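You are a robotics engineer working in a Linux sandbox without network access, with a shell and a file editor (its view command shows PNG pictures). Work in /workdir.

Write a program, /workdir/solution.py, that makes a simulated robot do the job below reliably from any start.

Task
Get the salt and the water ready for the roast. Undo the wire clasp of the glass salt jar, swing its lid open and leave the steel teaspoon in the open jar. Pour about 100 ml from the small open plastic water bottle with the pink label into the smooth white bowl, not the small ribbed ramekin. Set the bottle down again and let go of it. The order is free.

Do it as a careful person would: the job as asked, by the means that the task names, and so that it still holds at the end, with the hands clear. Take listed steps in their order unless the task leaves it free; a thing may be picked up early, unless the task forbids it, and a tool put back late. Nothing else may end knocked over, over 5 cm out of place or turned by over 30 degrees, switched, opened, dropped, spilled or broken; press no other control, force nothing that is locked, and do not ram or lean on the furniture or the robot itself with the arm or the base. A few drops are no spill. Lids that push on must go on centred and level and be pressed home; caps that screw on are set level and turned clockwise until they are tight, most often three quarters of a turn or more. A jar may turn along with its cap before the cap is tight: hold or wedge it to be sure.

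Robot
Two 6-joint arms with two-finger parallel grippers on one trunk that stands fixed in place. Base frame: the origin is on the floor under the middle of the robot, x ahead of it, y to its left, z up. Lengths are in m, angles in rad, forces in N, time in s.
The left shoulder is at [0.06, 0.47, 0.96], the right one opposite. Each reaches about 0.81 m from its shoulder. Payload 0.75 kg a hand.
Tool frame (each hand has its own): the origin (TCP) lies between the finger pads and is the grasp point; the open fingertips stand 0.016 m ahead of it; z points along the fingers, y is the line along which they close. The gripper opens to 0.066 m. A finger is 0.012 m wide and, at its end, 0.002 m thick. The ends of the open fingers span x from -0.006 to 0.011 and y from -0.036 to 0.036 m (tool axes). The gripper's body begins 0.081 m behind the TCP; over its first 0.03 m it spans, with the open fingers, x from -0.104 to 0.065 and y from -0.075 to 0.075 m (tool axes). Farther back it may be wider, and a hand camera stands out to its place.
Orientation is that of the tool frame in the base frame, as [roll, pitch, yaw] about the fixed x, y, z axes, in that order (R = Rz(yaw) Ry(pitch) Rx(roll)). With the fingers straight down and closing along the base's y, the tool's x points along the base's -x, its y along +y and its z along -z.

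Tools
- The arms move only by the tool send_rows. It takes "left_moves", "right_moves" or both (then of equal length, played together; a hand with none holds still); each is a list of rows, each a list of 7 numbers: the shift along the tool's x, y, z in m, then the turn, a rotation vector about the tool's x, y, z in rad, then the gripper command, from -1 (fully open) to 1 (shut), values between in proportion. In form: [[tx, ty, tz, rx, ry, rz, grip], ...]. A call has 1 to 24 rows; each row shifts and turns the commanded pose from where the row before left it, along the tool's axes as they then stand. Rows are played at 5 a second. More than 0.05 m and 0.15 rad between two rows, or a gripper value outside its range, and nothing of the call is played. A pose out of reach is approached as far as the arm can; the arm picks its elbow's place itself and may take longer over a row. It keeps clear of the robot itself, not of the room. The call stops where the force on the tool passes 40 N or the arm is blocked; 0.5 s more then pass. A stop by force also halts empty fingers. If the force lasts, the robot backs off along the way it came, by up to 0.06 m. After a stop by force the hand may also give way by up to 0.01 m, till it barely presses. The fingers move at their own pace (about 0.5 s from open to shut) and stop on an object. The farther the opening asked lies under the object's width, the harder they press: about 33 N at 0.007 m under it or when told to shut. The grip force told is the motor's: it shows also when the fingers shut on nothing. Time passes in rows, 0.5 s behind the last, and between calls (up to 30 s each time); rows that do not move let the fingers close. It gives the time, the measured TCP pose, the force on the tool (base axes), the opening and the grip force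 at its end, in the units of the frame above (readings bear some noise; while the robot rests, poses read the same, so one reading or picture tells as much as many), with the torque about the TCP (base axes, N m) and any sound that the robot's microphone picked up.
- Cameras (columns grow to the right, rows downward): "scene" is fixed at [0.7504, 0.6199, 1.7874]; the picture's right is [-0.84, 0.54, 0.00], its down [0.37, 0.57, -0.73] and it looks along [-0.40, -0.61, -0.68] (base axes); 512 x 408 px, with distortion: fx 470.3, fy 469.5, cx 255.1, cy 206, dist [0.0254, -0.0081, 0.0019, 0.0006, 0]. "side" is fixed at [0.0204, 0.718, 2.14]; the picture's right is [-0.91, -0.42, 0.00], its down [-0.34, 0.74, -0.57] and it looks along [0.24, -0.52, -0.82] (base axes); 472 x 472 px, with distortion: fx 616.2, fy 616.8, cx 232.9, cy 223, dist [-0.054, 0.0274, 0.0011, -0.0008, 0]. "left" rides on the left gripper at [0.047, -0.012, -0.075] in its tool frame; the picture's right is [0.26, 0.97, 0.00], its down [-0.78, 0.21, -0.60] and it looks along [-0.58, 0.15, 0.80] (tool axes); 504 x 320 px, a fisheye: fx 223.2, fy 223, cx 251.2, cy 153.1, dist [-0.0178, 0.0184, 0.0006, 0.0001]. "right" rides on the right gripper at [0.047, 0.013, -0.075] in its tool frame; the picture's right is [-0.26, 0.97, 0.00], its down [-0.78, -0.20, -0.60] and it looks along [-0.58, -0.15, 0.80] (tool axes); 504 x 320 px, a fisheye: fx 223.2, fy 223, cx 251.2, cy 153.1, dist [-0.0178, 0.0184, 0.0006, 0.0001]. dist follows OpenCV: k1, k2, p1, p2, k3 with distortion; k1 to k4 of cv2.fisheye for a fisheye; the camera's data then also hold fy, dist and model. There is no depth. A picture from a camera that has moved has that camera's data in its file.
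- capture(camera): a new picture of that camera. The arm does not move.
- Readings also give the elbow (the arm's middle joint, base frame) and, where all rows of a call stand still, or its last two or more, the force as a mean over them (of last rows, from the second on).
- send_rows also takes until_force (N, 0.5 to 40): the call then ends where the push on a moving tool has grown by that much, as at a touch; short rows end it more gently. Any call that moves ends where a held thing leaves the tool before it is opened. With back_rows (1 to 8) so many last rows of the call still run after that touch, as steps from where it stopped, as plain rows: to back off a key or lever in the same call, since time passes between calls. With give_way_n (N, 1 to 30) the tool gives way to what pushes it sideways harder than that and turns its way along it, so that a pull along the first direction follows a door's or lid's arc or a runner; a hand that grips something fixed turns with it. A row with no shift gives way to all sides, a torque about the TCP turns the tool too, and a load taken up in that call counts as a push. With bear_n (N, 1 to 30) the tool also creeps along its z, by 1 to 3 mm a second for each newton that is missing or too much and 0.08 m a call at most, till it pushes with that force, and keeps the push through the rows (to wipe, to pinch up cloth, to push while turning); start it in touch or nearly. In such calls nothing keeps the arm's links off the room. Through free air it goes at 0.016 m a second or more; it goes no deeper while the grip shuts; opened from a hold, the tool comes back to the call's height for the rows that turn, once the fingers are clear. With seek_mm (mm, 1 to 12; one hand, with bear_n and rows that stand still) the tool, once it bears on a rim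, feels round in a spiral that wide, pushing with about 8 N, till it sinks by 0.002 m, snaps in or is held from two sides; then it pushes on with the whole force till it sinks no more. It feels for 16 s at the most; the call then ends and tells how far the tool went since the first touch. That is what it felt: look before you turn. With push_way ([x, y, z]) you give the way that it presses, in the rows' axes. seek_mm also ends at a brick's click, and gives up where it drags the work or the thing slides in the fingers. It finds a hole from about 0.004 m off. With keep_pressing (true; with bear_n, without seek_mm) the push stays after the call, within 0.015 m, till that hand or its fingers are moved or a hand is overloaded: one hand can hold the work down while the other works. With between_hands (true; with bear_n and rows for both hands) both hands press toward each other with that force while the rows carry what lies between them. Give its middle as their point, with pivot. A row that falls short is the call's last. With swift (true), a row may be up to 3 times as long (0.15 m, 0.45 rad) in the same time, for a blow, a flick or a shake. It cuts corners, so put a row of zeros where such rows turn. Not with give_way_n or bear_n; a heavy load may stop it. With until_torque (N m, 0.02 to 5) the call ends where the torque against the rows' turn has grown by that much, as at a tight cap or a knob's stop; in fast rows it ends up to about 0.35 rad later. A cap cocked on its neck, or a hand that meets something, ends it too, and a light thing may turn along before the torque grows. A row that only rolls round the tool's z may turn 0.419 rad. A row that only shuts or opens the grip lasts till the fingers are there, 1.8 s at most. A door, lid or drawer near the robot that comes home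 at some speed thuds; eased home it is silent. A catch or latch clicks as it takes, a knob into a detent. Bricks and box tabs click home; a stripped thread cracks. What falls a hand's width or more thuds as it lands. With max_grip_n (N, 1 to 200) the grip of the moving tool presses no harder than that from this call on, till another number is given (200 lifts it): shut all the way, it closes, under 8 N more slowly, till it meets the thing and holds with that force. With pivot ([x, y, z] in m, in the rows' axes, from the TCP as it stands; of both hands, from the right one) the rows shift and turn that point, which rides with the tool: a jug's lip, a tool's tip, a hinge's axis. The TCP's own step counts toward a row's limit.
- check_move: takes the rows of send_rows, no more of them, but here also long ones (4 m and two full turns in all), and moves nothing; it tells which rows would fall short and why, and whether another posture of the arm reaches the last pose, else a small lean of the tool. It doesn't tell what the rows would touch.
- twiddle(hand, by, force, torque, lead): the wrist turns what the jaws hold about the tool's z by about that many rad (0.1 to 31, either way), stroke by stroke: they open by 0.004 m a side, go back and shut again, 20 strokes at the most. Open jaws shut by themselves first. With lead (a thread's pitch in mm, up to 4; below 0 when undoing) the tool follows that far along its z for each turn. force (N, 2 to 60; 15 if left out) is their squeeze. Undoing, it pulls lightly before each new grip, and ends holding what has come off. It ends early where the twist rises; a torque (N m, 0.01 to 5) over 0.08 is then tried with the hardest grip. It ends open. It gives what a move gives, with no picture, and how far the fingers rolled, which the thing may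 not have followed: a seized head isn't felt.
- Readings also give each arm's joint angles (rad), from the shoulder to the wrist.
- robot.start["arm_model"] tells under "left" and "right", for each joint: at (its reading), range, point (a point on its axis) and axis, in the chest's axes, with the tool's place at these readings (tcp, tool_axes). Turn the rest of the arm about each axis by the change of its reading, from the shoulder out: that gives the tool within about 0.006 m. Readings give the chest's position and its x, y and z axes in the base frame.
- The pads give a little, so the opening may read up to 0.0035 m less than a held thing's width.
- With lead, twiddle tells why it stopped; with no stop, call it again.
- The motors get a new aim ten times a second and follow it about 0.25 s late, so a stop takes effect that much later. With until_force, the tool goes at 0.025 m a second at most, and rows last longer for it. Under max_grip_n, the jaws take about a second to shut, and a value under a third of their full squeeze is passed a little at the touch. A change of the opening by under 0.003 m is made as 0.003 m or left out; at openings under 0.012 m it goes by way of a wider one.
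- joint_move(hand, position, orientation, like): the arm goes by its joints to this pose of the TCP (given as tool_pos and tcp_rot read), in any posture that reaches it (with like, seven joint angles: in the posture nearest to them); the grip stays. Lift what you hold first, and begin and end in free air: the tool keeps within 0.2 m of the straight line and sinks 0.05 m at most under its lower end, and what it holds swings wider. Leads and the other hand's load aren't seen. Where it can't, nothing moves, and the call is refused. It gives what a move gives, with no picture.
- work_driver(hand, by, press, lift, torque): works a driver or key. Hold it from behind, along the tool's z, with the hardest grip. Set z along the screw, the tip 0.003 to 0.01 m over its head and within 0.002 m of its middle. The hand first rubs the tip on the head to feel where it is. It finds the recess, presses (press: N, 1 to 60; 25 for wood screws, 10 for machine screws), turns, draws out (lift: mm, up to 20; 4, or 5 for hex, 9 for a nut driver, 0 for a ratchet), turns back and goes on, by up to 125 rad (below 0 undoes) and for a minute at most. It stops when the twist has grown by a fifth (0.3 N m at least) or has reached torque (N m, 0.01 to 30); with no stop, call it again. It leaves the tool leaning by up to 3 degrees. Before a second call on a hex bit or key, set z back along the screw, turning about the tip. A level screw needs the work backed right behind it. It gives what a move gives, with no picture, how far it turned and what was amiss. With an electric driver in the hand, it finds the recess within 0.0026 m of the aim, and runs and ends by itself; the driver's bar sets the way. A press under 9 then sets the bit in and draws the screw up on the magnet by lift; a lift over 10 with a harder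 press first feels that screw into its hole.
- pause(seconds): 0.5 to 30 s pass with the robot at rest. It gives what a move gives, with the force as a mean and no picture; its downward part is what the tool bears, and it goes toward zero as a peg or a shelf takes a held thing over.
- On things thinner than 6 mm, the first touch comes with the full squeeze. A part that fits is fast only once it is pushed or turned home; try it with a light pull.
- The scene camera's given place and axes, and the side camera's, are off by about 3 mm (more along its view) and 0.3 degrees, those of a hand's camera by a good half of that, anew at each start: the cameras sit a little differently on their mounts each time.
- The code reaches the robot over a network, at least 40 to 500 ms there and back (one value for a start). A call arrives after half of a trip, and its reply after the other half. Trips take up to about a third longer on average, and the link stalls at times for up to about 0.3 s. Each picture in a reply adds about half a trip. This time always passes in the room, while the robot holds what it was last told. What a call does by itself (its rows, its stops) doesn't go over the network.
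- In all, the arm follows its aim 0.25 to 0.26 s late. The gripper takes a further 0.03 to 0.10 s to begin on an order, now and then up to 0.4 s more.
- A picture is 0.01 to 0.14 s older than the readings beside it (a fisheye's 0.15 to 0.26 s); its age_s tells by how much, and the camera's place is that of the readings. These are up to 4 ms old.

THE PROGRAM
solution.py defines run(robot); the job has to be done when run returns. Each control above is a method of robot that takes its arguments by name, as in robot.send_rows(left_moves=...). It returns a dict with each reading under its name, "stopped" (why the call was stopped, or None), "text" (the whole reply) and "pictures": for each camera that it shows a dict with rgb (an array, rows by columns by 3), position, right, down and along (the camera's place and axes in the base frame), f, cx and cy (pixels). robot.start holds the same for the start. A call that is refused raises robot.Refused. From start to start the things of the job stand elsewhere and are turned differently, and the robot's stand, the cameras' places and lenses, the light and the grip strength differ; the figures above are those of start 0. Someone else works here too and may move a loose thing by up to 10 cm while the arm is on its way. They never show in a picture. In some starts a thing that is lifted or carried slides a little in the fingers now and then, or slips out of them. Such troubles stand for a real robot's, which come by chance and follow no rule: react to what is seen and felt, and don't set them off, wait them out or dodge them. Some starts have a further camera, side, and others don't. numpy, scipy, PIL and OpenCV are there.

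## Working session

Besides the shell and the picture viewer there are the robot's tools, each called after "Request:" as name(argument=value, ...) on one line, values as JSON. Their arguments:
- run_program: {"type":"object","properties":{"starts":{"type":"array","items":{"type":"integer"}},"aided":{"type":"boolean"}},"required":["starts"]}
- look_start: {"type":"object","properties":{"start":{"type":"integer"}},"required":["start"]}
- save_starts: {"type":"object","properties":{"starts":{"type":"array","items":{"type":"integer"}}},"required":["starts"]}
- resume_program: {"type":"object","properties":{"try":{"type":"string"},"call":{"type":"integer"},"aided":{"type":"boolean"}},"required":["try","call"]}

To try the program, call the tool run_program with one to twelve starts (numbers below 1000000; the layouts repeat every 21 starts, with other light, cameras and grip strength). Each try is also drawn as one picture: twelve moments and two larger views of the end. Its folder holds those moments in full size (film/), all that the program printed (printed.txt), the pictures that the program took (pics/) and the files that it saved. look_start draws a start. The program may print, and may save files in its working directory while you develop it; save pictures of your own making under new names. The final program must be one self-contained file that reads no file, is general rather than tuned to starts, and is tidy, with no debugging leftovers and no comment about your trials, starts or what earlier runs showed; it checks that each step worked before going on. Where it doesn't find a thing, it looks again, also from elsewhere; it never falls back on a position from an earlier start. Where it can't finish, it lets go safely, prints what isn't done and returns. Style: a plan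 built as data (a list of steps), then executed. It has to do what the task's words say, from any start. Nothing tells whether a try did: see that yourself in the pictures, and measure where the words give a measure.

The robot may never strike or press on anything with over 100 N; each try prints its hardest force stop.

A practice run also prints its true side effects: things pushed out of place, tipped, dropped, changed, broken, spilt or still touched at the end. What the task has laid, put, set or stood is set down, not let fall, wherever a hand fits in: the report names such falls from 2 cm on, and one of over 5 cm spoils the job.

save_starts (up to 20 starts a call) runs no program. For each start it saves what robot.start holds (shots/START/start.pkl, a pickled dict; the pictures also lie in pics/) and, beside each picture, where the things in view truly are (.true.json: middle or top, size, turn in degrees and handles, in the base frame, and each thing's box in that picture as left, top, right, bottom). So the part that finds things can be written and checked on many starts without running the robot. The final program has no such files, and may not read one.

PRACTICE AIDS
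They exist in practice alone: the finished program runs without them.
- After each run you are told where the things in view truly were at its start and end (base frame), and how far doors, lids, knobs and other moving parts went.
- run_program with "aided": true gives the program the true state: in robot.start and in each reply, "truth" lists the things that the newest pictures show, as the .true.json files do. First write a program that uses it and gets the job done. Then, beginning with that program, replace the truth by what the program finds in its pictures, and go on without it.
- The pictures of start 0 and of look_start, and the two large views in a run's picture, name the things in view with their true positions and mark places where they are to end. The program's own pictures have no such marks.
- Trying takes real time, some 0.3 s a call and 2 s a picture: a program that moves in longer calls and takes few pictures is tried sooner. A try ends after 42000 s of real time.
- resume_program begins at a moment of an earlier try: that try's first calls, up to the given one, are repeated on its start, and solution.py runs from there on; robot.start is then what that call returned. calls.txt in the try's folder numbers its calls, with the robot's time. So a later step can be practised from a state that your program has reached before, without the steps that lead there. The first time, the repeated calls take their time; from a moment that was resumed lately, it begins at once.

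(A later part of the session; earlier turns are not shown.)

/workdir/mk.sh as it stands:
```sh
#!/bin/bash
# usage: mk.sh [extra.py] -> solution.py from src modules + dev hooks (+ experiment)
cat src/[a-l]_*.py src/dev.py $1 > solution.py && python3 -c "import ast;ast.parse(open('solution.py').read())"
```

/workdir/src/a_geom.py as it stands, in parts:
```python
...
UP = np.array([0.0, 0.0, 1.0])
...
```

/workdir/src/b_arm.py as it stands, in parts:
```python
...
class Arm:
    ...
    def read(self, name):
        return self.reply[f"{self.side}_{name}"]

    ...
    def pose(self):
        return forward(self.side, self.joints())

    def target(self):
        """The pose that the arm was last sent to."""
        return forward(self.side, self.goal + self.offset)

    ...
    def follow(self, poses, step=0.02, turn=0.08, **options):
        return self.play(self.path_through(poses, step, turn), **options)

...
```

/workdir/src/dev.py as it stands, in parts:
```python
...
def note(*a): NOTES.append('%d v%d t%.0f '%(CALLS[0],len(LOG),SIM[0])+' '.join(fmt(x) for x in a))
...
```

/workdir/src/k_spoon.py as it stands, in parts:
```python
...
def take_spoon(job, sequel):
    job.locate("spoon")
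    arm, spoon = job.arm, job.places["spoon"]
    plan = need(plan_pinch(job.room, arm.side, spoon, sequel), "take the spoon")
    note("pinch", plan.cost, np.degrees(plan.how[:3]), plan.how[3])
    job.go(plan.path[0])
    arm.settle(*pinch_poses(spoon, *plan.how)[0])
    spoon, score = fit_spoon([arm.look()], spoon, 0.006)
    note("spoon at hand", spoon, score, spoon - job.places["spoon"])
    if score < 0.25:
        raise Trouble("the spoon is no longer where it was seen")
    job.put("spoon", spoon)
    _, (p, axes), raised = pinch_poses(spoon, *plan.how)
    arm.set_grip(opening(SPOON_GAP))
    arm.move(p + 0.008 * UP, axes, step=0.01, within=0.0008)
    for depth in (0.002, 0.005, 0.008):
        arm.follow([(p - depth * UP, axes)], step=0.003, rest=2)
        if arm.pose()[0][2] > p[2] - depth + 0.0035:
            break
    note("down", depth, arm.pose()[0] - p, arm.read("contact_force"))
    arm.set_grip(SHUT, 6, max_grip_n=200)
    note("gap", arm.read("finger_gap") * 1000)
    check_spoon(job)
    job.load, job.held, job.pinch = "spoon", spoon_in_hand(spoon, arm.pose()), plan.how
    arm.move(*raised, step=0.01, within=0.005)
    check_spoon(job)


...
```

```bash
cd /workdir && sed -n '/spoon plan/,$p' runs/027_start22/notes.txt | cut -c1-190 | head -90; cat src/dev.py
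```

```text
221 v53 t305 spoon plan right left [0.52 0.12 0.89 0.7854]
237 v57 t354 locate spoon [0.4628 0.0428 0.8885 2.104] 0.322
237 v57 t354 pinch 1.625 [-30 -10 0] -0.031
245 v58 t366 spoon at hand [0.463 0.042 0.8878 2.102] 0.533 [0.0003 -0.0008 -0.0007 -0.0025]
252 v58 t377 down 0.002 [0.0004 -0.0013 0.0017] (5.300 -3.800 9.700)
253 v58 t380 gap 6.500
254 v58 t382    truth spoon [0.459 0.039 0.948 123 1]
255 v58 t383    truth spoon [0.461 0.042 0.955 123 0]
256 v58 t385    truth spoon [0.497 0.087 0.957 90 9]
257 v58 t387    truth spoon [0.519 0.119 0.967 48 1]
259 v58 t390    truth spoon [0.519 0.12 0.905 48 0]
260 v58 t392    truth spoon [0.52 0.12 0.897 48 0]
290 v62 t436 locate spoon [0.512 0.1223 0.8902 0.8454] 0.398
290 v62 t436 pinch 1.509 [50 0 0] -0.031
301 v63 t454 spoon at hand [0.5133 0.1208 0.8935 0.8329] 0.466 [0.0013 -0.0015 0.0032 -0.0125]
308 v63 t465 down 0.002 [0.0019 0.0009 0.0079] (-10.300 -13.300 -0.600)
309 v63 t468 gap 0.000
309 v63 t468 TROUBLE the spoon is not in the fingers
311 v63 t471 STEP leave the teaspoon in the jar
311 v63 t471 spoon plan right None None
331 v68 t504 locate jar [0.4761 -0.1479 1.037] 0.544
334 v69 t508 lid [-112.5 124.6] 0.629
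348 v73 t525 locate spoon [0.513 0.119 0.891 0.8379] 0.401
348 v73 t525 pinch 1.495 [50 0 0] -0.031
356 v74 t536 spoon at hand [0.5135 0.1208 0.893 0.8379] 0.469 [0.0005 0.0018 0.002 0]
363 v74 t547 down 0.002 [-0.0004 0.0015 0.0034] (0.900 0.900 5.100)
364 v74 t550    truth spoon [0.517 0.122 0.897 45 0]
364 v74 t550 gap 0.000
364 v74 t550 TROUBLE the spoon is not in the fingers
366 v74 t554 STEP leave the teaspoon in the jar
366 v74 t554 spoon plan right None None
391 v79 t598 locate jar [0.4761 -0.1479 1.036] 0.529
394 v80 t601 lid [-112.5 124.6] 0.654
408 v84 t618 locate spoon [0.5113 0.1215 0.891 0.7954] 0.412
408 v84 t618 pinch 1.523 [50 0 0] -0.031
417 v85 t631 spoon at hand [0.508 0.121 0.8962 0.7954] 0.429 [-0.0032 -0.0005 0.0052 0]
424 v85 t642 down 0.002 [0.0021 0.0001 0.0019] (-3.000 -6.300 4.100)
425 v85 t644 gap 0.000
425 v85 t644 TROUBLE the spoon is not in the fingers
427 v85 t648 STEP leave the teaspoon in the jar
427 v85 t648 spoon plan right None None
450 v90 t689 locate jar [0.4759 -0.1479 1.036] 0.548
453 v91 t692 lid [-112.5 125.3] 0.645
467 v95 t709 locate spoon [0.5108 0.1213 0.892 0.7929] 0.395
467 v95 t709 pinch 1.469 [50 0 0] -0.031
476 v96 t722 spoon at hand [0.5113 0.123 0.8935 0.7929] 0.446 [0.0005 0.0018 0.0015 0]
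483 v96 t732 down 0.002 [-0.0005 0 0.0021] (1.200 1.800 3.100)
484 v96 t735 gap 6.500
485 v96 t737    truth spoon [0.518 0.122 0.942 44 8]
486 v96 t738    truth spoon [0.517 0.122 0.95 45 8]
487 v96 t740    truth spoon [0.455 0.169 1.066 62 13]
488 v96 t742    truth spoon [0.469 0.125 1.162 53 27]
488 v96 t742    REFUSED joint_move it found no way there; nothing moved
489 v96 t746    truth spoon [0.483 0.038 1.156 39 18]
490 v96 t748    truth spoon [0.406 -0.023 1.078 45 8]
492 v96 t751    truth spoon [0.444 0.028 1.264 65 39]
492 v96 t751    REFUSED joint_move it found no way there; nothing moved
493 v96 t755    truth spoon [0.356 0.076 1.294 105 65]
494 v96 t757    truth spoon [0.346 0.031 1.175 118 67]
495 v96 t759    truth spoon [0.425 -0.15 1.112 113 77]
497 v97 t760 jar before spoon ([0.4755 -0.1467 1.039] 0.564) [0.4759 -0.1479 1.036]
497 v97 t760 stand 0.298 (5.027 0.279 0.698 0.016)
498 v97 t763    truth spoon [0.441 -0.14 1.136 65 51]
499 v97 t764    truth spoon [0.451 -0.141 1.162 29 31]
501 v97 t768    truth spoon [0.472 -0.136 1.121 -7 61]
502 v97 t769    truth spoon [0.481 -0.127 1.091 -49 85]
504 v97 t772    truth spoon [0.473 -0.134 1.116 -38 87]
505 v97 t773    truth spoon [0.477 -0.13 1.115 -34 88]
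506 v97 t774    truth spoon [0.475 -0.13 1.105 -43 86]
507 v97 t776    truth spoon [0.48 -0.13 1.106 -40 87]
508 v97 t779    truth spoon [0.48 -0.134 0.994 -47 86]
509 v97 t780    truth spoon [0.48 -0.137 1.003 -41 87]
510 v97 t782    truth spoon [0.481 -0.138 0.984 -38 87]
510 v97 t782 in [-0 0.0001 0.0047] (5.300 3.100 5.700)
511 v97 t784    truth spoon [0.474 -0.128 0.983 -51 79]
516 v98 t792    truth spoon [0.476 -0.128 0.982 -53 77]
528 v101 t805    truth spoon [0.476 -0.128 0.98 -55 76]
530 v102 t806 locate jar [0.4761 -0.1479 1.036] 0.509
530 v102 t806 leaning 0.181
530 v102 t806 STEP take the hands away
533 v102 t812 cpu 95.992


# ================= DEV HOOKS (never in the final file)
import pickle, time, traceback
np.set_printoptions(precision=4, suppress=True, linewidth=200)
LOG=[]; FORCES=[]; TR={}; NOTES=[]; CALLS=[0]; SIM=[0]
NAMES={'salt jar':'jar','water bottle':'bottle','white bowl':'bowl','teaspoon':'spoon','wire clasp':'clasp','salt jar lid':'lid'}
def fmt(x):
    if isinstance(x,(float,np.floating)): return '%.3f'%x
    if isinstance(x,np.ndarray): return '['+' '.join('%.4g'%round(float(v),4) for v in x.ravel())+']'
    if isinstance(x,dict): return '{'+' '.join(f'{k}:{fmt(v)}' for k,v in x.items())+'}'
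    if isinstance(x,(tuple,list)): return '('+' '.join(fmt(v) for v in x)+')'
    return str(x)
def note(*a): NOTES.append('%d v%d t%.0f '%(CALLS[0],len(LOG),SIM[0])+' '.join(fmt(x) for x in a))
class Spy:
    def __init__(s,robot): s.r=robot; s.start=robot.start; s.Refused=robot.Refused; s.see(robot.start)
    def see(s,rep):
        SIM[0]=rep.get('time',SIM[0])
        for t in rep.get('truth') or []:
            n=NAMES.get(t['name'])
            if n:
                now=np.array([*t['centre'],t.get('yaw') or 0,t.get('tilt') or 0]) if n not in('clasp','lid') else np.array([float(t['now'])])
                if n not in TR or (np.abs(now-TR[n])>([.002,.002,.002,3,2] if len(now)>1 else 2)).any():
                    if not(n=='bottle' and now[2]>.98): note('   truth',n,now)
                    TR[n]=now
    def __getattr__(s,k):
        f=getattr(s.r,k)
        def call(**kw):
            try: rep=f(**kw)
            except s.Refused as e: note('   REFUSED',k,str(e)[:150]); raise
            CALLS[0]+=1; s.see(rep)
            if 'left_joint angles' in rep:
                for side in('left','right'):
                    if kw.get('hand')==side or side+'_moves' in kw: FORCES.append((side,np.delete(np.array(rep[side+'_joint angles']),2)*JOINT_SIGN[side],np.r_[rep[side+'_contact_force'],rep[side+'_moment']],bool(rep['stopped']),rep[side+'_grasp_force'],CALLS[0]))
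            if rep.get('stopped'): note('   STOP',rep['stopped'][:70],FORCES[-1][1:3])
            for l in rep['text'].split('\n'):
                if 'heard' in l: note('   ',l)
            return rep
        return call
_vi=View.__init__
def _init(self,*a,**k):
    _vi(self,*a,**k); self.tag=' '.join(x.name for x in traceback.extract_stack()[-7:-1]); self.truth=dict(TR); self.call=CALLS[0]; LOG.append(self)
View.__init__=_init
_run=run
def run(robot):
    t0=time.process_time()
    try: _run(Spy(robot))
    except Exception: NOTES.append(traceback.format_exc()); print(traceback.format_exc()[-600:])
    note('cpu',time.process_time()-t0)
    open('notes.txt','w').write('\n'.join(NOTES)+'\n')
    pickle.dump(FORCES,open('forces.pkl','wb'))
    pickle.dump([{k:(tuple(x) if isinstance(x,tuple) else x) for k,x in v.__dict__.items() if k not in('shade','colours','pink','wires')} for v in LOG],open('views.pkl','wb'))
```

```bash
cd /workdir && cat src/b_arm.py && grep -n "SPOON" src/e_find.py src/f_fit.py | head -20 && sed -n '/^def fit_spoon/,/^def /p' src/f_fit.py && ls runs/027_start22/pics | tail -30 | tr '\n' ' '
```

```text
# ---------------------------------------------------------------- arms

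OPEN, SHUT, WIDEST = -1.0, 1.0, 0.066
HALF_PLAY = np.array([0.002, 0.012, 0.009, 0.003, 0.006, 0.003])  # joint lag that friction causes
SAG = np.array([0.0, 0.007, 0.004, 0.0, 0.003, 0.0])
LONGEST_SWING = np.array([0.8, 0.6, 0.7, 1.0, 0.8, 1.5])
STRETCHED = 1.15  # with the elbow straighter than this, friction alone can read as the force that stops a move


class Trouble(Exception):
    """A step could not be done."""


def opening(gap):
    return float(np.clip(1 - 2 * gap / WIDEST, OPEN, SHUT))


def between(start, end, step, turn):
    """Poses on the straight way from start (left out) to end."""
    (p, a), (goal, b) = start, end
    twist = rotvec(a.T @ b)
    n = max(1, int(np.ceil(max(np.linalg.norm(goal - p) / step, np.linalg.norm(twist) / turn))))
    return [(p + (goal - p) * t, a @ rot(twist * t)) for t in np.arange(1, n + 1) / n]


class Arm:
    """One arm, steered in true joint angles: its readings plus the offsets that calibration finds."""

    def __init__(self, robot, side):
        self.robot, self.side, self.reply = robot, side, robot.start
        self.offset, self.mount = np.zeros(6), np.zeros(6)
        self.grip = OPEN
        self.way = np.zeros(6)
        self.trim = -SAG
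        self.goal = self.readings()
        self.aim = forward(side, self.goal)
        self.mounted = View(robot.start["pictures"][side], side).told, self.aim

    def read(self, name):
        return self.reply[f"{self.side}_{name}"]

    def readings(self):
        """The joint angles as read, sharpened by the finer reading of the tool's pose."""
        q = np.delete(np.array(self.read("joint angles"), float), 2) * JOINT_SIGN[self.side]
        axes = Rotation.from_euler("xyz", self.read("tcp_rot")).as_matrix()
        exact = posture_near(self.side, np.array(self.read("tool_pos"), float), axes, q)
        return q if exact is None or np.abs(exact - q).max() > 0.006 else exact

    def joints(self):
        return self.readings() + self.offset

    def pose(self):
        return forward(self.side, self.joints())

    def target(self):
        """The pose that the arm was last sent to."""
        return forward(self.side, self.goal + self.offset)

    def _order(self, q):
        """The joint command that brings the arm to q, with friction and sag made up for."""
        step = q - self.offset - self.goal
        self.way = np.where(np.abs(step) > 0.001, np.sign(step), self.way)
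        self.goal = q - self.offset
        return np.clip(self.goal + self.trim + self.way * HALF_PLAY, JOINT_LOW + 0.02, JOINT_HIGH - 0.02)

    def _rows(self, q):
        rows = []
        for p, axes in between(self.aim, forward(self.side, self._order(q)), 0.049, 0.148):
            rows.append([*self.aim[1].T @ (p - self.aim[0]), *rotvec(self.aim[1].T @ axes), self.grip])
            self.aim = p, axes
        return rows

    def _stopped(self):
        if self.reply["stopped"]:
            self.goal, self.way = self.readings(), np.zeros(6)
            self.aim = forward(self.side, self.goal + self.trim)
        return self.reply["stopped"]

    def _stopped_by_friction(self):
        return "passed its limit" in (self.reply["stopped"] or "") and self.goal[2] < STRETCHED

    def _send(self, path, rest, options):
        rows = [row for q in path for row in self._rows(q)]
        rows += [[0.0] * 6 + [self.grip]] * rest
        for part in np.array_split(np.array(rows), -(-len(rows) // 24)):
            self.reply = self.robot.send_rows(**{f"{self.side}_moves": part.tolist()}, **options)
            if self._stopped():
                break

    def play(self, path, rest=1, **options):
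        """Go through true joint angles, about one a row. Returns why it stopped, or None."""
        for _ in range(3):
            self._send(path, rest, options)
            if not self._stopped_by_friction():
                break
            if len(path):
                reached = np.abs(np.array(path) - self.joints()).sum(1).argmin()
                ahead = [self.joints(), *path[reached:]]
                path = [q for a, b in zip(ahead, ahead[1:]) for q in np.linspace(a, b, 4)[1:]]
        return self.reply["stopped"]

    def path_through(self, poses, step=0.02, turn=0.08):
        q, start, path = self.goal + self.offset, self.target(), []
        for end in poses:
            for p, axes in between(start, end, step, turn):
                last, q = q, posture_near(self.side, p, axes, q)
                if q is None or np.abs(q - last).max() > 0.6:
                    raise Trouble(f"the {self.side} arm cannot follow the way")
                path.append(q)
            start = end
        return path

    def follow(self, poses, step=0.02, turn=0.08, **options):
        return self.play(self.path_through(poses, step, turn), **options)

    def _joint_move(self, q):
        before, order = self.goal, self._order(q)
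        p, axes = forward(self.side, order)
        try:
            self.reply = self.robot.joint_move(
                hand=self.side, position=p.tolist(), orientation=Rotation.from_matrix(axes).as_euler("xyz").tolist(),
                like=np.insert(order * JOINT_SIGN[self.side], 2, 0.0).tolist())
        except self.robot.Refused:
            self.goal = before
            return self.play(np.linspace(before + self.offset, q, 13)[1:])
        self.aim = p, axes
        return self._stopped()

    def swing(self, q):
        """Go to q by the joints, through free air."""
        for share in (1, 0.25, 0.1):
            start = self.goal + self.offset
            n = int(np.abs((q - start) / (share * LONGEST_SWING)).max()) + 1
            stopped = any(self._joint_move(goal) for goal in np.linspace(start, q, n + 1)[1:])
            if not self._stopped_by_friction():
                break
        if stopped:
            raise Trouble(f"the {self.side} arm was stopped on its way: {self.reply['stopped']}")
        self.play([])
        self.learn()

    def learn(self):
        """In free air, take what the arm misses its goal by into the trim."""
        self.trim = np.clip(self.trim + self.goal - self.readings(), -0.08, 0.08)
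        self.goal = self.readings()

    def settle(self, p, axes, within=0.0012, tries=4):
        """Close in on a nearby pose in free air."""
        for _ in range(tries):
            self.learn()
            now = self.pose()
            if np.linalg.norm(now[0] - p) < within and np.linalg.norm(rotvec(now[1].T @ axes)) < 0.012:
                break
            self.follow([(p, axes)])
        else:
            self.learn()

    def move(self, p, axes=None, step=0.02, within=0.0012):
        """Go straight to a pose through free air."""
        axes = self.target()[1] if axes is None else axes
        stopped = self.follow([(p, axes)], step)
        if stopped:
            raise Trouble(f"the {self.side} hand was stopped on its way: {stopped}")
        self.settle(p, axes, within)

    def set_grip(self, grip, rows=3, **options):
        self.grip = grip
        self.play([], rest=rows, **options)
        return self.read("finger_gap")

    def look(self):
        """A picture from the hand, with the true poses of the camera and the tool."""
        view = View(self.robot.capture(camera=self.side)["pictures"][self.side], self.side)
        (eye, eye_axes), (p, axes) = self.mounted
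        change = view.told[1] @ eye_axes.T
        view.joints = posture_near(self.side, view.told[0] + change @ (p - eye), change @ axes, self.readings())
        if view.joints is None or np.abs(view.joints - self.readings()).max() > 0.02:
            view.joints = self.readings()
        mask_hand(view)
        self.place(view)
        return view

    def place(self, view):
        view.tool = forward(self.side, view.joints + self.offset)
        view.p, view.axes = true_camera(view, self.offset, self.mount)


src/e_find.py:5:SPOON_ROWS = 240  # of the grid: the spoon is sought in front of the row of dishes
src/e_find.py:108:        flat, seen = np.moveaxis(np.array([edges(v) for v in views if v.name == name]), 1, 0)[..., :SPOON_ROWS, :]
src/e_find.py:116:        total[:SPOON_ROWS] = np.average([0.8 * cv2.dilate(v, disc(13)) + 0.2 * v for v in votes], 0, weights)
src/f_fit.py:150:SPOON = np.array([[-0.07, 0.004, 0.003], [-0.05, 0.0042, 0.004], [-0.02, 0.003, 0.01], [0.01, 0.0026, 0.012],
src/f_fit.py:157:    width, height = (np.interp(along, SPOON[:, 0], SPOON[:, i]) for i in (1, 2))
src/f_fit.py:160:    edge = np.vstack([edge, edge * [1, -1, 1], *[SPOON[[0, -1]] * [1, 0, 1]] * 2])
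def fit_spoon(views, start, reach=0.024):
    rough, _ = climb(lambda g: spoon_score(views, g, 0.0025), start, [reach, reach, 0, 0.15], (13, 13, 1, 7), 1)
    rough, _ = climb(lambda g: spoon_score(views, g, 0.0015), rough, [0.005, 0.005, 0.006, 0.05], 5, 2)
    return climb(lambda g: spoon_score(views, g, 0.0008), rough, [0.002, 0.002, 0.002, 0.02], 5, 3)


def leaning_spoon(views, place):
485_right.json 485_right.png 488_right.json 488_right.png 492_right.json 492_right.png 495_right.json 495_right.png 498_scene.json 498_scene.png 504_right.json 504_right.png 507_right.json 507_right.png 510_right.json 510_right.png 519_right.json 519_right.png 543_right.json 543_right.png 561_scene.json 561_scene.png 564_right.json 564_right.png 567_right.json 567_right.png 572_right.json 572_right.png 577_right.json 577_right.png 
```

```bash
cd /workdir && python3 - <<'E'
import re
p='src/b_arm.py'; s=open(p).read()
s=s.replace('''    def set_grip(self, grip''','''    def touch_down(self):
        """Lower the hand until it has begun to sink and then sinks no more."""
        (p, axes), sunk = self.target(), [0.0, 0.0]
        start = self.pose()[0][2]
        for drop in np.arange(0.003, 0.028, 0.003):
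            self.follow([(p - drop * UP, axes)], rest=2)
            sunk.append(start - self.pose()[0][2])
            if drop - sunk[-1] > 0.015 or (sunk[-1] > 0.002 and sunk[-1] - sunk[-3] < 0.002):
                break
        note("touch down", np.array(sunk[2:]) * 1000)

    def set_grip(self, grip''')
open(p,'w').write(s)
p='src/k_spoon.py'; s=open(p).read()
s=s.replace('''    for depth in (0.002, 0.005, 0.008):
        arm.follow([(p - depth * UP, axes)], step=0.003, rest=2)
        if arm.pose()[0][2] > p[2] - depth + 0.0035:
            break
    note("down", depth, arm.pose()[0] - p, arm.read("contact_force"))
''','''    arm.touch_down()
    spoon = spoon + [0, 0, arm.pose()[0][2] - p[2], 0]
    note("down", arm.pose()[0] - p, arm.read("contact_force"))
''')
open(p,'w').write(s)
E
cat src/h_job.py && cat src/i_water.py
```

```text
# ---------------------------------------------------------------- keeping track of things

# Places of the right hand's TCP over the counter, with the bearing and the tilt of its fingers.
SURVEY = [((0.30, -0.36, 1.18), 55, 10), ((0.38, -0.30, 1.18), 75, 25), ((0.40, -0.16, 1.18), 70, 25),
          ((0.33, -0.20, 1.23), 45, 20), ((0.32, -0.08, 1.18), 30, 15), ((0.20, -0.08, 1.20), 10, 30),
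          ((0.20, -0.22, 1.17), 35, 15), ((0.22, -0.34, 1.22), 25, 35)]

# For each thing: its height, how it is found and fitted, the least fit, and from where it is best seen.
Kind = collections.namedtuple("Kind", "z votes fit enough aim distance directions")
KINDS = {
    "bottle": Kind(TABLE, bottle_votes, fit_bottle, 0.27, 0.1, 0.22, [(42, -40), (42, 40)]),
    "bowl": Kind(BOWL_TOP, bowl_votes, fit_bowl, 0.22, -0.01, 0.27, [(55, -30), (55, 30)]),
    "jar": Kind(LID_RING_Z, jar_votes, fit_jar, 0.22, -0.005, 0.18, [(65, -100), (88, 0), (65, 100), (65, 0)]),
    "spoon": Kind(TABLE, None, fit_spoon, 0.2, 0.005, 0.2, [(55, -60), (80, 0), (55, 60)]),
}


def other(side):
    return "left" if side == "right" else "right"


def need(plan, what):
    if plan.path is None:
        raise Trouble(f"there is no free way to {what}")
    return plan


class Job:
    """The arms, and what is known of the things on the counter."""

    def __init__(self, robot):
        self.robot, self.room = robot, Room()
        self.arms = {side: Arm(robot, side) for side in SHOULDER}
        self.arm = self.arms["left"]
        self.overview = []
        self.places = {}
        self.jar_yaw, self.clasp, self.lid = None, 0.0, 0.0
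        self.studied = None  # the side of the arm whose close views of the jar still hold
        self.load = None  # the name of what the working hand holds
        self.held = None  # and how it sits there
        self.pinch = None  # how the spoon was last taken
        self.sighted = {}  # where and how clearly the scene camera last saw things
        self.home, self.squeeze = None, 0.0  # where the bottle stood, and how firmly it has to be held
        self.full = self.poured = None  # millilitres in the bottle at first, and in the bowl

    @property
    def jar(self):
        return Jar(self.places["jar"], self.jar_yaw)

    def put(self, name, place):
        self.places[name] = place
        if name == "bottle":
            self.room.things[name] = bottle_posts(place)
        elif name == "bowl":
            self.room.things[name] = posts(place, BOWL_RADIUS, place[2])
        elif name == "jar" and self.jar_yaw is None:
            self.room.things[name] = posts(place, 0.064, place[2] + 0.015)
        elif name == "jar":
            self.jar.furnish(self.room, self.clasp, self.lid)

    def hand(self):
        """What the working hand fills of the room."""
        if self.load == "bottle":
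            return dict(gap=0.056, load=bottle_balls(self.held))
        if self.load == "spoon":
            return dict(gap=0.006, load=spoon_balls(self.held))
        return {}

    def go(self, q):
        upright = self.held.axis if self.load == "bottle" else None
        for stop in self.room.route(self.arm.side, self.arm.joints(), q, upright, **self.hand()):
            self.arm.swing(stop)

    def park(self):
        if np.abs(self.arm.joints() - PARKED).max() > 0.15:
            self.go(PARKED)

    def use(self, side):
        """Make this arm the working one, with the other out of the way."""
        if side != self.arm.side:
            self.park()
            self.arm = self.arms[side]
        return self.arm

    def fixed_views(self):
        return [View(self.robot.capture(camera=name)["pictures"][name], name)
                for name in ("scene", "side") if name in self.robot.start["pictures"]]

    def survey(self):
        """Pictures of the counter from high up, from the working hand."""
        arm, views = self.arm, []
        mirror = 1 if arm.side == "right" else -1
        for p, azimuth, tilt in SURVEY:
            axes = tilted(np.radians(azimuth) * mirror, np.radians(tilt))
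            self.go(posture_near(arm.side, np.multiply(p, [1, mirror, 1]), axes, arm.joints(), 0.03))
            views.append(arm.look())
        return views

    def search(self, name, views, within=None):
        """Find a thing in the views, anywhere or within some way of its last place."""
        near = None if within is None else self.places[name]
        if name == "spoon":
            place, _ = find_spoon(views, near, within)
        else:
            votes = open_jar_votes if name == "jar" and self.lid else KINDS[name].votes
            place = at_height(best_cell(pooled(views, votes), near, within)[0], KINDS[name].z)
        self.put(name, place)

    def keep_track(self):
        """Ask the scene camera what has been moved since it last looked. Returns the names."""
        view, moved = View(self.robot.capture(camera="scene")["pictures"]["scene"], "scene"), []
        for name in ("bottle", "bowl", "jar"):
            if name == self.load or name == "jar" and self.lid:
                continue
            votes, place = KINDS[name].votes(view)[0], self.places[name]
            last, clearly = self.sighted.get(name) or best_cell(votes, place, 0.025)
            (_, still), (now, best) = best_cell(votes, last, 0.012), best_cell(votes, last, 0.125)
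            if best > max(1.5 * still, 0.65 * clearly, 0.2):
                note("MOVED", name, last, now, still, best, clearly)
                self.put(name, place + at_height(now - last, 0))
                last = now
                moved.append(name)
                self.studied = None if name == "jar" else self.studied
            self.sighted[name] = last, max(clearly, still)
        return moved

    def views_of(self, target, distance, directions, turn=0.0):
        """Pictures of a point from these elevations and bearings, in degrees from the arm's own side."""
        arm, views = self.arm, []
        for elevation, azimuth in np.radians(directions):
            q = self.room.viewpoint(arm.side, arm.joints(), target, distance, elevation,
                                    bearing(SHOULDER[arm.side] - target) + azimuth + turn, **self.hand())
            if q is not None:
                self.go(q)
                views.append(arm.look())
        return views

    def locate(self, name):
        """Fit a thing in close views from the working hand, seeking it ever wider. Returns the views."""
        kind = KINDS[name]
        self.arm.set_grip(OPEN)
        for within, turn in ((0.13, 0.0), (0.25, 0.4), (None, -0.4), (0.13, 0.0)):
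            self.keep_track()
            views = self.views_of(self.places[name][:3] + kind.aim * UP, kind.distance, kind.directions, turn)
            if views:
                place, score = kind.fit(views, np.r_[self.places[name][:2], kind.z, self.places[name][3:]])
                note("locate", name, place, score)
                if score > kind.enough:
                    self.put(name, place)
                    return views
            if turn or not views:
                views += self.survey()
                self.park()
            self.search(name, views + self.fixed_views(), within)
        raise Trouble(f"the {name} is not to be seen")

    def back_off(self):
        """Draw the hand straight away from what it is at, by the freest way."""
        arm = self.arm
        p, axes = arm.pose()
        ways = []
        for up, back in ((0.06, 0.0), (0.04, 0.04), (0.01, 0.06), (0.03, 0.015)):
            try:
                path = arm.path_through([(p + up * UP - back * axes[:, 2], axes)], 0.012)
                ways.append((np.minimum(self.room.clearance(arm.side, path, **self.hand()), 0.03).mean(), len(ways), path))
            except Trouble:
                continue
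        if ways:
            arm.play(max(ways)[2])


def look_round(job):
    """Calibrate both arms and find everything on the counter."""
    for side in job.arms:
        job.use(side)
    job.park()
    fixed, own = job.fixed_views(), {}
    for side, arm in job.arms.items():
        job.use(side)
        own[side] = job.survey()
        calibrate(arm, own[side])
    job.park()
    job.overview = fixed + own["left"] + own["right"]
    for name in ("jar", "bowl"):
        job.search(name, job.overview)
    for side, arm in job.arms.items():
        arm.offset[0] += waist_error(own[side], fixed, [(KINDS[name].votes, job.places[name]) for name in ("jar", "bowl")])
        for view in own[side]:
            arm.place(view)
    for name in KINDS:
        job.search(name, job.overview)
    job.room.things["tray"] = tray_posts(job.overview)
    job.keep_track()


# ---------------------------------------------------------------- the water

WANTED, NEAR_ENOUGH = 100.0, 7.0
SQUEEZES = (18.0, 21.0)  # the thin bottle bears little more
BOTTLE_GAPS, LONGEST_SLIDE = (0.044, 0.059), 0.016
READING_TILTS = degrees(25, 35, 45, 55)


def bottle_spots(job):
    """Bare spots for the bottle, each with a cost for standing near the jar, the spoon or the bowl."""
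    spots = [at_height(spot, TABLE) for spot in bare_spots(job.overview, 0.042)]
    spoon = job.places["spoon"][:3] + np.outer([-0.055, -0.02, 0.02, 0.055], heading(job.places["spoon"][3]))
    others = np.vstack([v for k, v in job.room.things.items() if k not in ("bottle", "counter")]
                       + [posts(spoon, 0.015, TABLE + 0.2)])
    room = [apart(np.array([[*spot[:2], TABLE + 0.04, LABEL_RADIUS]]), others) for spot in spots]
    return [(20 * max(0.1 - r, 0), spot) for r, spot in zip(room, spots) if r > 0.016]


def plan_water(job):
    """The arm and the tilt of its grip for pouring, and a spot if the other arm is to stand the bottle there first."""
    foot = job.places["bottle"]

    @functools.cache
    def pouring(side, tilt):
        return plan_pour(job.room, side, job.places["bowl"], held_at(tilt)).cost

    @functools.cache
    def taking(side, tilt, *spot):
        return plan_bottle(job.room, side, np.array(spot), held_at(tilt)).cost

    def judge(how):
        side, tilt, spot = how
        stages = [(side, tilt, *foot)] if spot is None else [
            (other(side), GRIP_TILTS[1], *foot), (other(side), GRIP_TILTS[1], *spot), (side, tilt, *spot)]
        cost = pouring(side, tilt)
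        for stage in stages:
            cost += taking(*stage) if cost < np.inf else 0
        return cost, stages

    spots = [(0.0, None)] + [(0.6 + 0.2 * cost + np.linalg.norm(spot - foot), spot) for cost, spot in bottle_spots(job)]
    return cheapest([(cost + abs(tilt - GRIP_TILTS[1]), (side, tilt, spot))
                     for side in job.arms for tilt in GRIP_TILTS for cost, spot in spots], judge)


def see_bottle(job):
    """See how the bottle sits in the hand now. Returns the picture and the fit."""
    view = job.arm.look()
    view.free[:] = 1
    held, score = fit_held(view, job.held)
    note("held", held.foot, held.axis, score)
    if score < 0.25 or job.arm.read("finger_gap") < BOTTLE_GAPS[0]:
        raise Trouble("the bottle has slipped")
    job.held = middle_of([held])
    return view, held


def middle_of(fits):
    """The usual seat of the bottle in these fits, square to the fingers."""
    axis = unit(np.median([held.axis for held in fits], 0) * [1, 0, 1])
    middle = np.median([held.foot + GRIP_HEIGHT * held.axis for held in fits], 0)
    return Held(middle - GRIP_HEIGHT * axis, axis)


def has_slid(held):
    return -held.foot @ held.axis > GRIP_HEIGHT + LONGEST_SLIDE


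def grasp_bottle(job, tilt, squeeze):
    arm, held = job.arm, held_at(tilt)
    job.locate("bottle")
    plan = need(plan_bottle(job.room, arm.side, job.places["bottle"], held), "take the bottle")
    job.go(plan.path[0])
    for stage, reach in ((0, 0.016), (1, 0.006)):
        arm.move(*bottle_poses(held, job.places["bottle"], plan.how)[stage], step=0.012)
        foot, score = fit_bottle([arm.look()], job.places["bottle"], reach)
        note("bottle at hand", stage, foot, score)
        if score < 0.3:
            raise Trouble("the bottle is no longer where it was seen")
        job.put("bottle", foot)
    if job.home is None:
        job.home = foot
    _, (p, axes), raised = bottle_poses(held, foot, plan.how)
    arm.settle(p, axes)
    gap = arm.set_grip(SHUT, 8, max_grip_n=squeeze)
    note("gap", gap, arm.read("grasp_force"))
    if not BOTTLE_GAPS[0] < gap < BOTTLE_GAPS[1]:
        raise Trouble("the fingers have not got the bottle")
    p, axes = arm.pose()
    job.load, job.held = "bottle", Held((foot - p) @ axes * [1, 0, 1], unit(axes[2] * [1, 0, 1]))
    del job.room.things["bottle"]
    for pose in between(arm.target(), raised, 0.026, 1.0):
        arm.move(*pose, step=0.006, within=0.004)
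        if has_slid(see_bottle(job)[1]):
            return False
    if arm.pose()[0][2] < raised[0][2] - 0.02:
        lower_bottle(job, foot - 0.035 * heading(plan.how))
        raise Trouble("the arm cannot lift the bottle so far out")
    return True


def take_bottle(job, side, tilt):
    job.use(side)
    for squeeze in SQUEEZES:
        if grasp_bottle(job, tilt, max(squeeze, job.squeeze)):
            return
        job.squeeze = SQUEEZES[-1]
        lower_bottle(job, job.places["bottle"])
    raise Trouble("the bottle slides in the fingers")


def lower_bottle(job, foot):
    """From just over this spot, set the bottle on the counter, let go and see that it stands."""
    arm = job.arm
    azimuth = bearing(arm.target()[1][:, 2])
    (back, axes), (p, _), _ = bottle_poses(job.held, foot, azimuth)
    arm.follow([(p + 0.006 * UP, axes)], step=0.008)
    arm.learn()
    arm.follow([(p - 0.002 * UP, axes)], step=0.003, rest=2)
    arm.set_grip(OPEN, 5)
    job.load = None
    job.put("bottle", foot)
    job.sighted.pop("bottle", None)
    arm.move(back, axes, step=0.012, within=0.004)
    foot, score = fit_bottle([arm.look()], foot, 0.016)
    note("stood", foot, score)
    if score < 0.3:
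        raise Trouble("the bottle does not stand where it was set down")
    job.put("bottle", foot)


def stand_bottle(job, foot):
    plan = need(plan_bottle(job.room, job.arm.side, foot, job.held), "set the bottle down")
    job.go(plan.path[-1])
    for height in (0.04, 0.02):
        job.arm.move(*holding(job.held, foot + height * UP, rot_z(plan.how)), step=0.012, within=0.003)
        see_bottle(job)
    lower_bottle(job, foot)


def set_bottle_down(job):
    if job.load != "bottle":
        return
    job.keep_track()
    side, spots = job.arm.side, [(0.5 + cost + np.linalg.norm(spot - job.home), spot) for cost, spot in bottle_spots(job)]
    spots.append((0.0, job.home))
    stand_bottle(job, need(cheapest(spots, lambda spot: plan_bottle(job.room, side, spot, job.held)[:2]),
                           "set the bottle down").how)


def fetch_bottle(job):
    """Get the bottle well seated in a hand that can pour from it."""
    if job.load == "bottle":
        if not has_slid(job.held) and plan_pour(job.room, job.arm.side, job.places["bowl"], job.held).path:
            return
        set_bottle_down(job)
    job.keep_track()
    side, tilt, spot = need(plan_water(job), "take the bottle and pour").how
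    note("water plan", side, tilt, spot)
    if spot is not None:
        take_bottle(job, other(side), GRIP_TILTS[1])
        stand_bottle(job, spot)
    job.use(side)
    job.locate("bowl")
    take_bottle(job, side, tilt)


class Pour:
    """The held bottle beside the bowl."""

    def __init__(self, job):
        self.job, self.arm = job, job.arm
        job.keep_track()
        plan = need(plan_pour(job.room, self.arm.side, job.places["bowl"], job.held), "pour")
        note("pour", plan.cost, plan.how, np.min(plan.path, 0)[2])
        job.go(plan.path[0])
        self.how = plan.how
        self.check()

    def check(self):
        if "bowl" in self.job.keep_track():
            raise Trouble("the bowl has been moved")
        if has_slid(self.job.held):
            raise Trouble("the bottle has slid in the fingers")

    def tilt_at(self, axes):
        return np.arccos(np.clip(axes[2] @ self.job.held.axis, -1, 1))

    def tip(self, tilt, **pace):
        start = self.tilt_at(self.arm.target()[1])
        tilts = np.linspace(start, tilt, 2 + int(abs(tilt - start) / 0.15))[1:]
        stopped = self.arm.follow([pour_pose(self.job.held, self.job.places["bowl"], self.how, t) for t in tilts], **pace)
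        if stopped:
            raise Trouble(f"the pouring hand was stopped: {stopped}")

    def measure(self, tilts, least=VOLUMES[0], most=VOLUMES[-1]):
        """The millilitres in the bottle, from its water line at several tilts."""
        lines = []
        for series in (tilts, tilts[::-1] + 0.08, tilts - 0.09):
            seen = []
            for tilt in series:
                self.tip(tilt, rest=4)
                self.arm.learn()
                seen.append(see_bottle(self.job))
            self.job.held = usual = middle_of([held for _, held in seen])
            lines += [water_line(view, usual if abs((held.foot - usual.foot) @ usual.axis) < 0.004 else held, far)
                      for view, held in seen for far in (False, True)]
            volume, margin = water_volume(lines, least, most)
            note("water", volume, margin, [water_volume([line], least, most)[0] for line in lines])
            if margin > 0.07:
                break
        if margin < 0.02:
            raise Trouble("the water line does not show")
        return volume

    def let_run(self, onset, tilt):
        """Tip slowly from where the water nears the lip, hold, and tip back. Returns the tool's axes when tipped."""
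        self.tip(onset - 0.1)
        self.arm.learn()
        self.tip(tilt, turn=0.012)
        axes = self.arm.target()[1]
        self.arm.play([], rest=24)
        note("tipped", np.degrees([tilt, self.tilt_at(self.arm.pose()[1])]))
        self.tip(READING_TILTS[-1])
        return axes


def pour_water(job):
    """Pour in stages, each aimed by the water line that the last one left."""
    fetch_bottle(job)
    pour = Pour(job)
    try:
        left = pour.measure(READING_TILTS)
        job.full = job.full or left
        goal, lag = job.full - WANTED, -0.01
        for _ in range(5):
            if left < goal + NEAR_ENOUGH:
                break
            pour.check()
            tilt = min(tilt_keeping(goal) + lag, STEEPEST_POUR)
            axes = pour.let_run(tilt_keeping(left), tilt)
            left = pour.measure(READING_TILTS[::-1], water_kept(tilt + 0.09), min(left + 8, water_kept(tilt - 0.11)))
            lag = np.clip(pour.tilt_at(axes) - tilt_keeping(left), -0.07, 0.08)
    finally:
        if job.arm.read("finger_gap") > BOTTLE_GAPS[0]:
            pour.tip(0.0)
    job.poured = job.full - left
    note("POURED", job.full, left, job.poured)
    if job.poured < WANTED - 2 * NEAR_ENOUGH:
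        raise Trouble(f"only {job.poured:.0f} ml have run out")
```

```bash
cd /workdir && ./mk.sh
```

```text
(no output)
```

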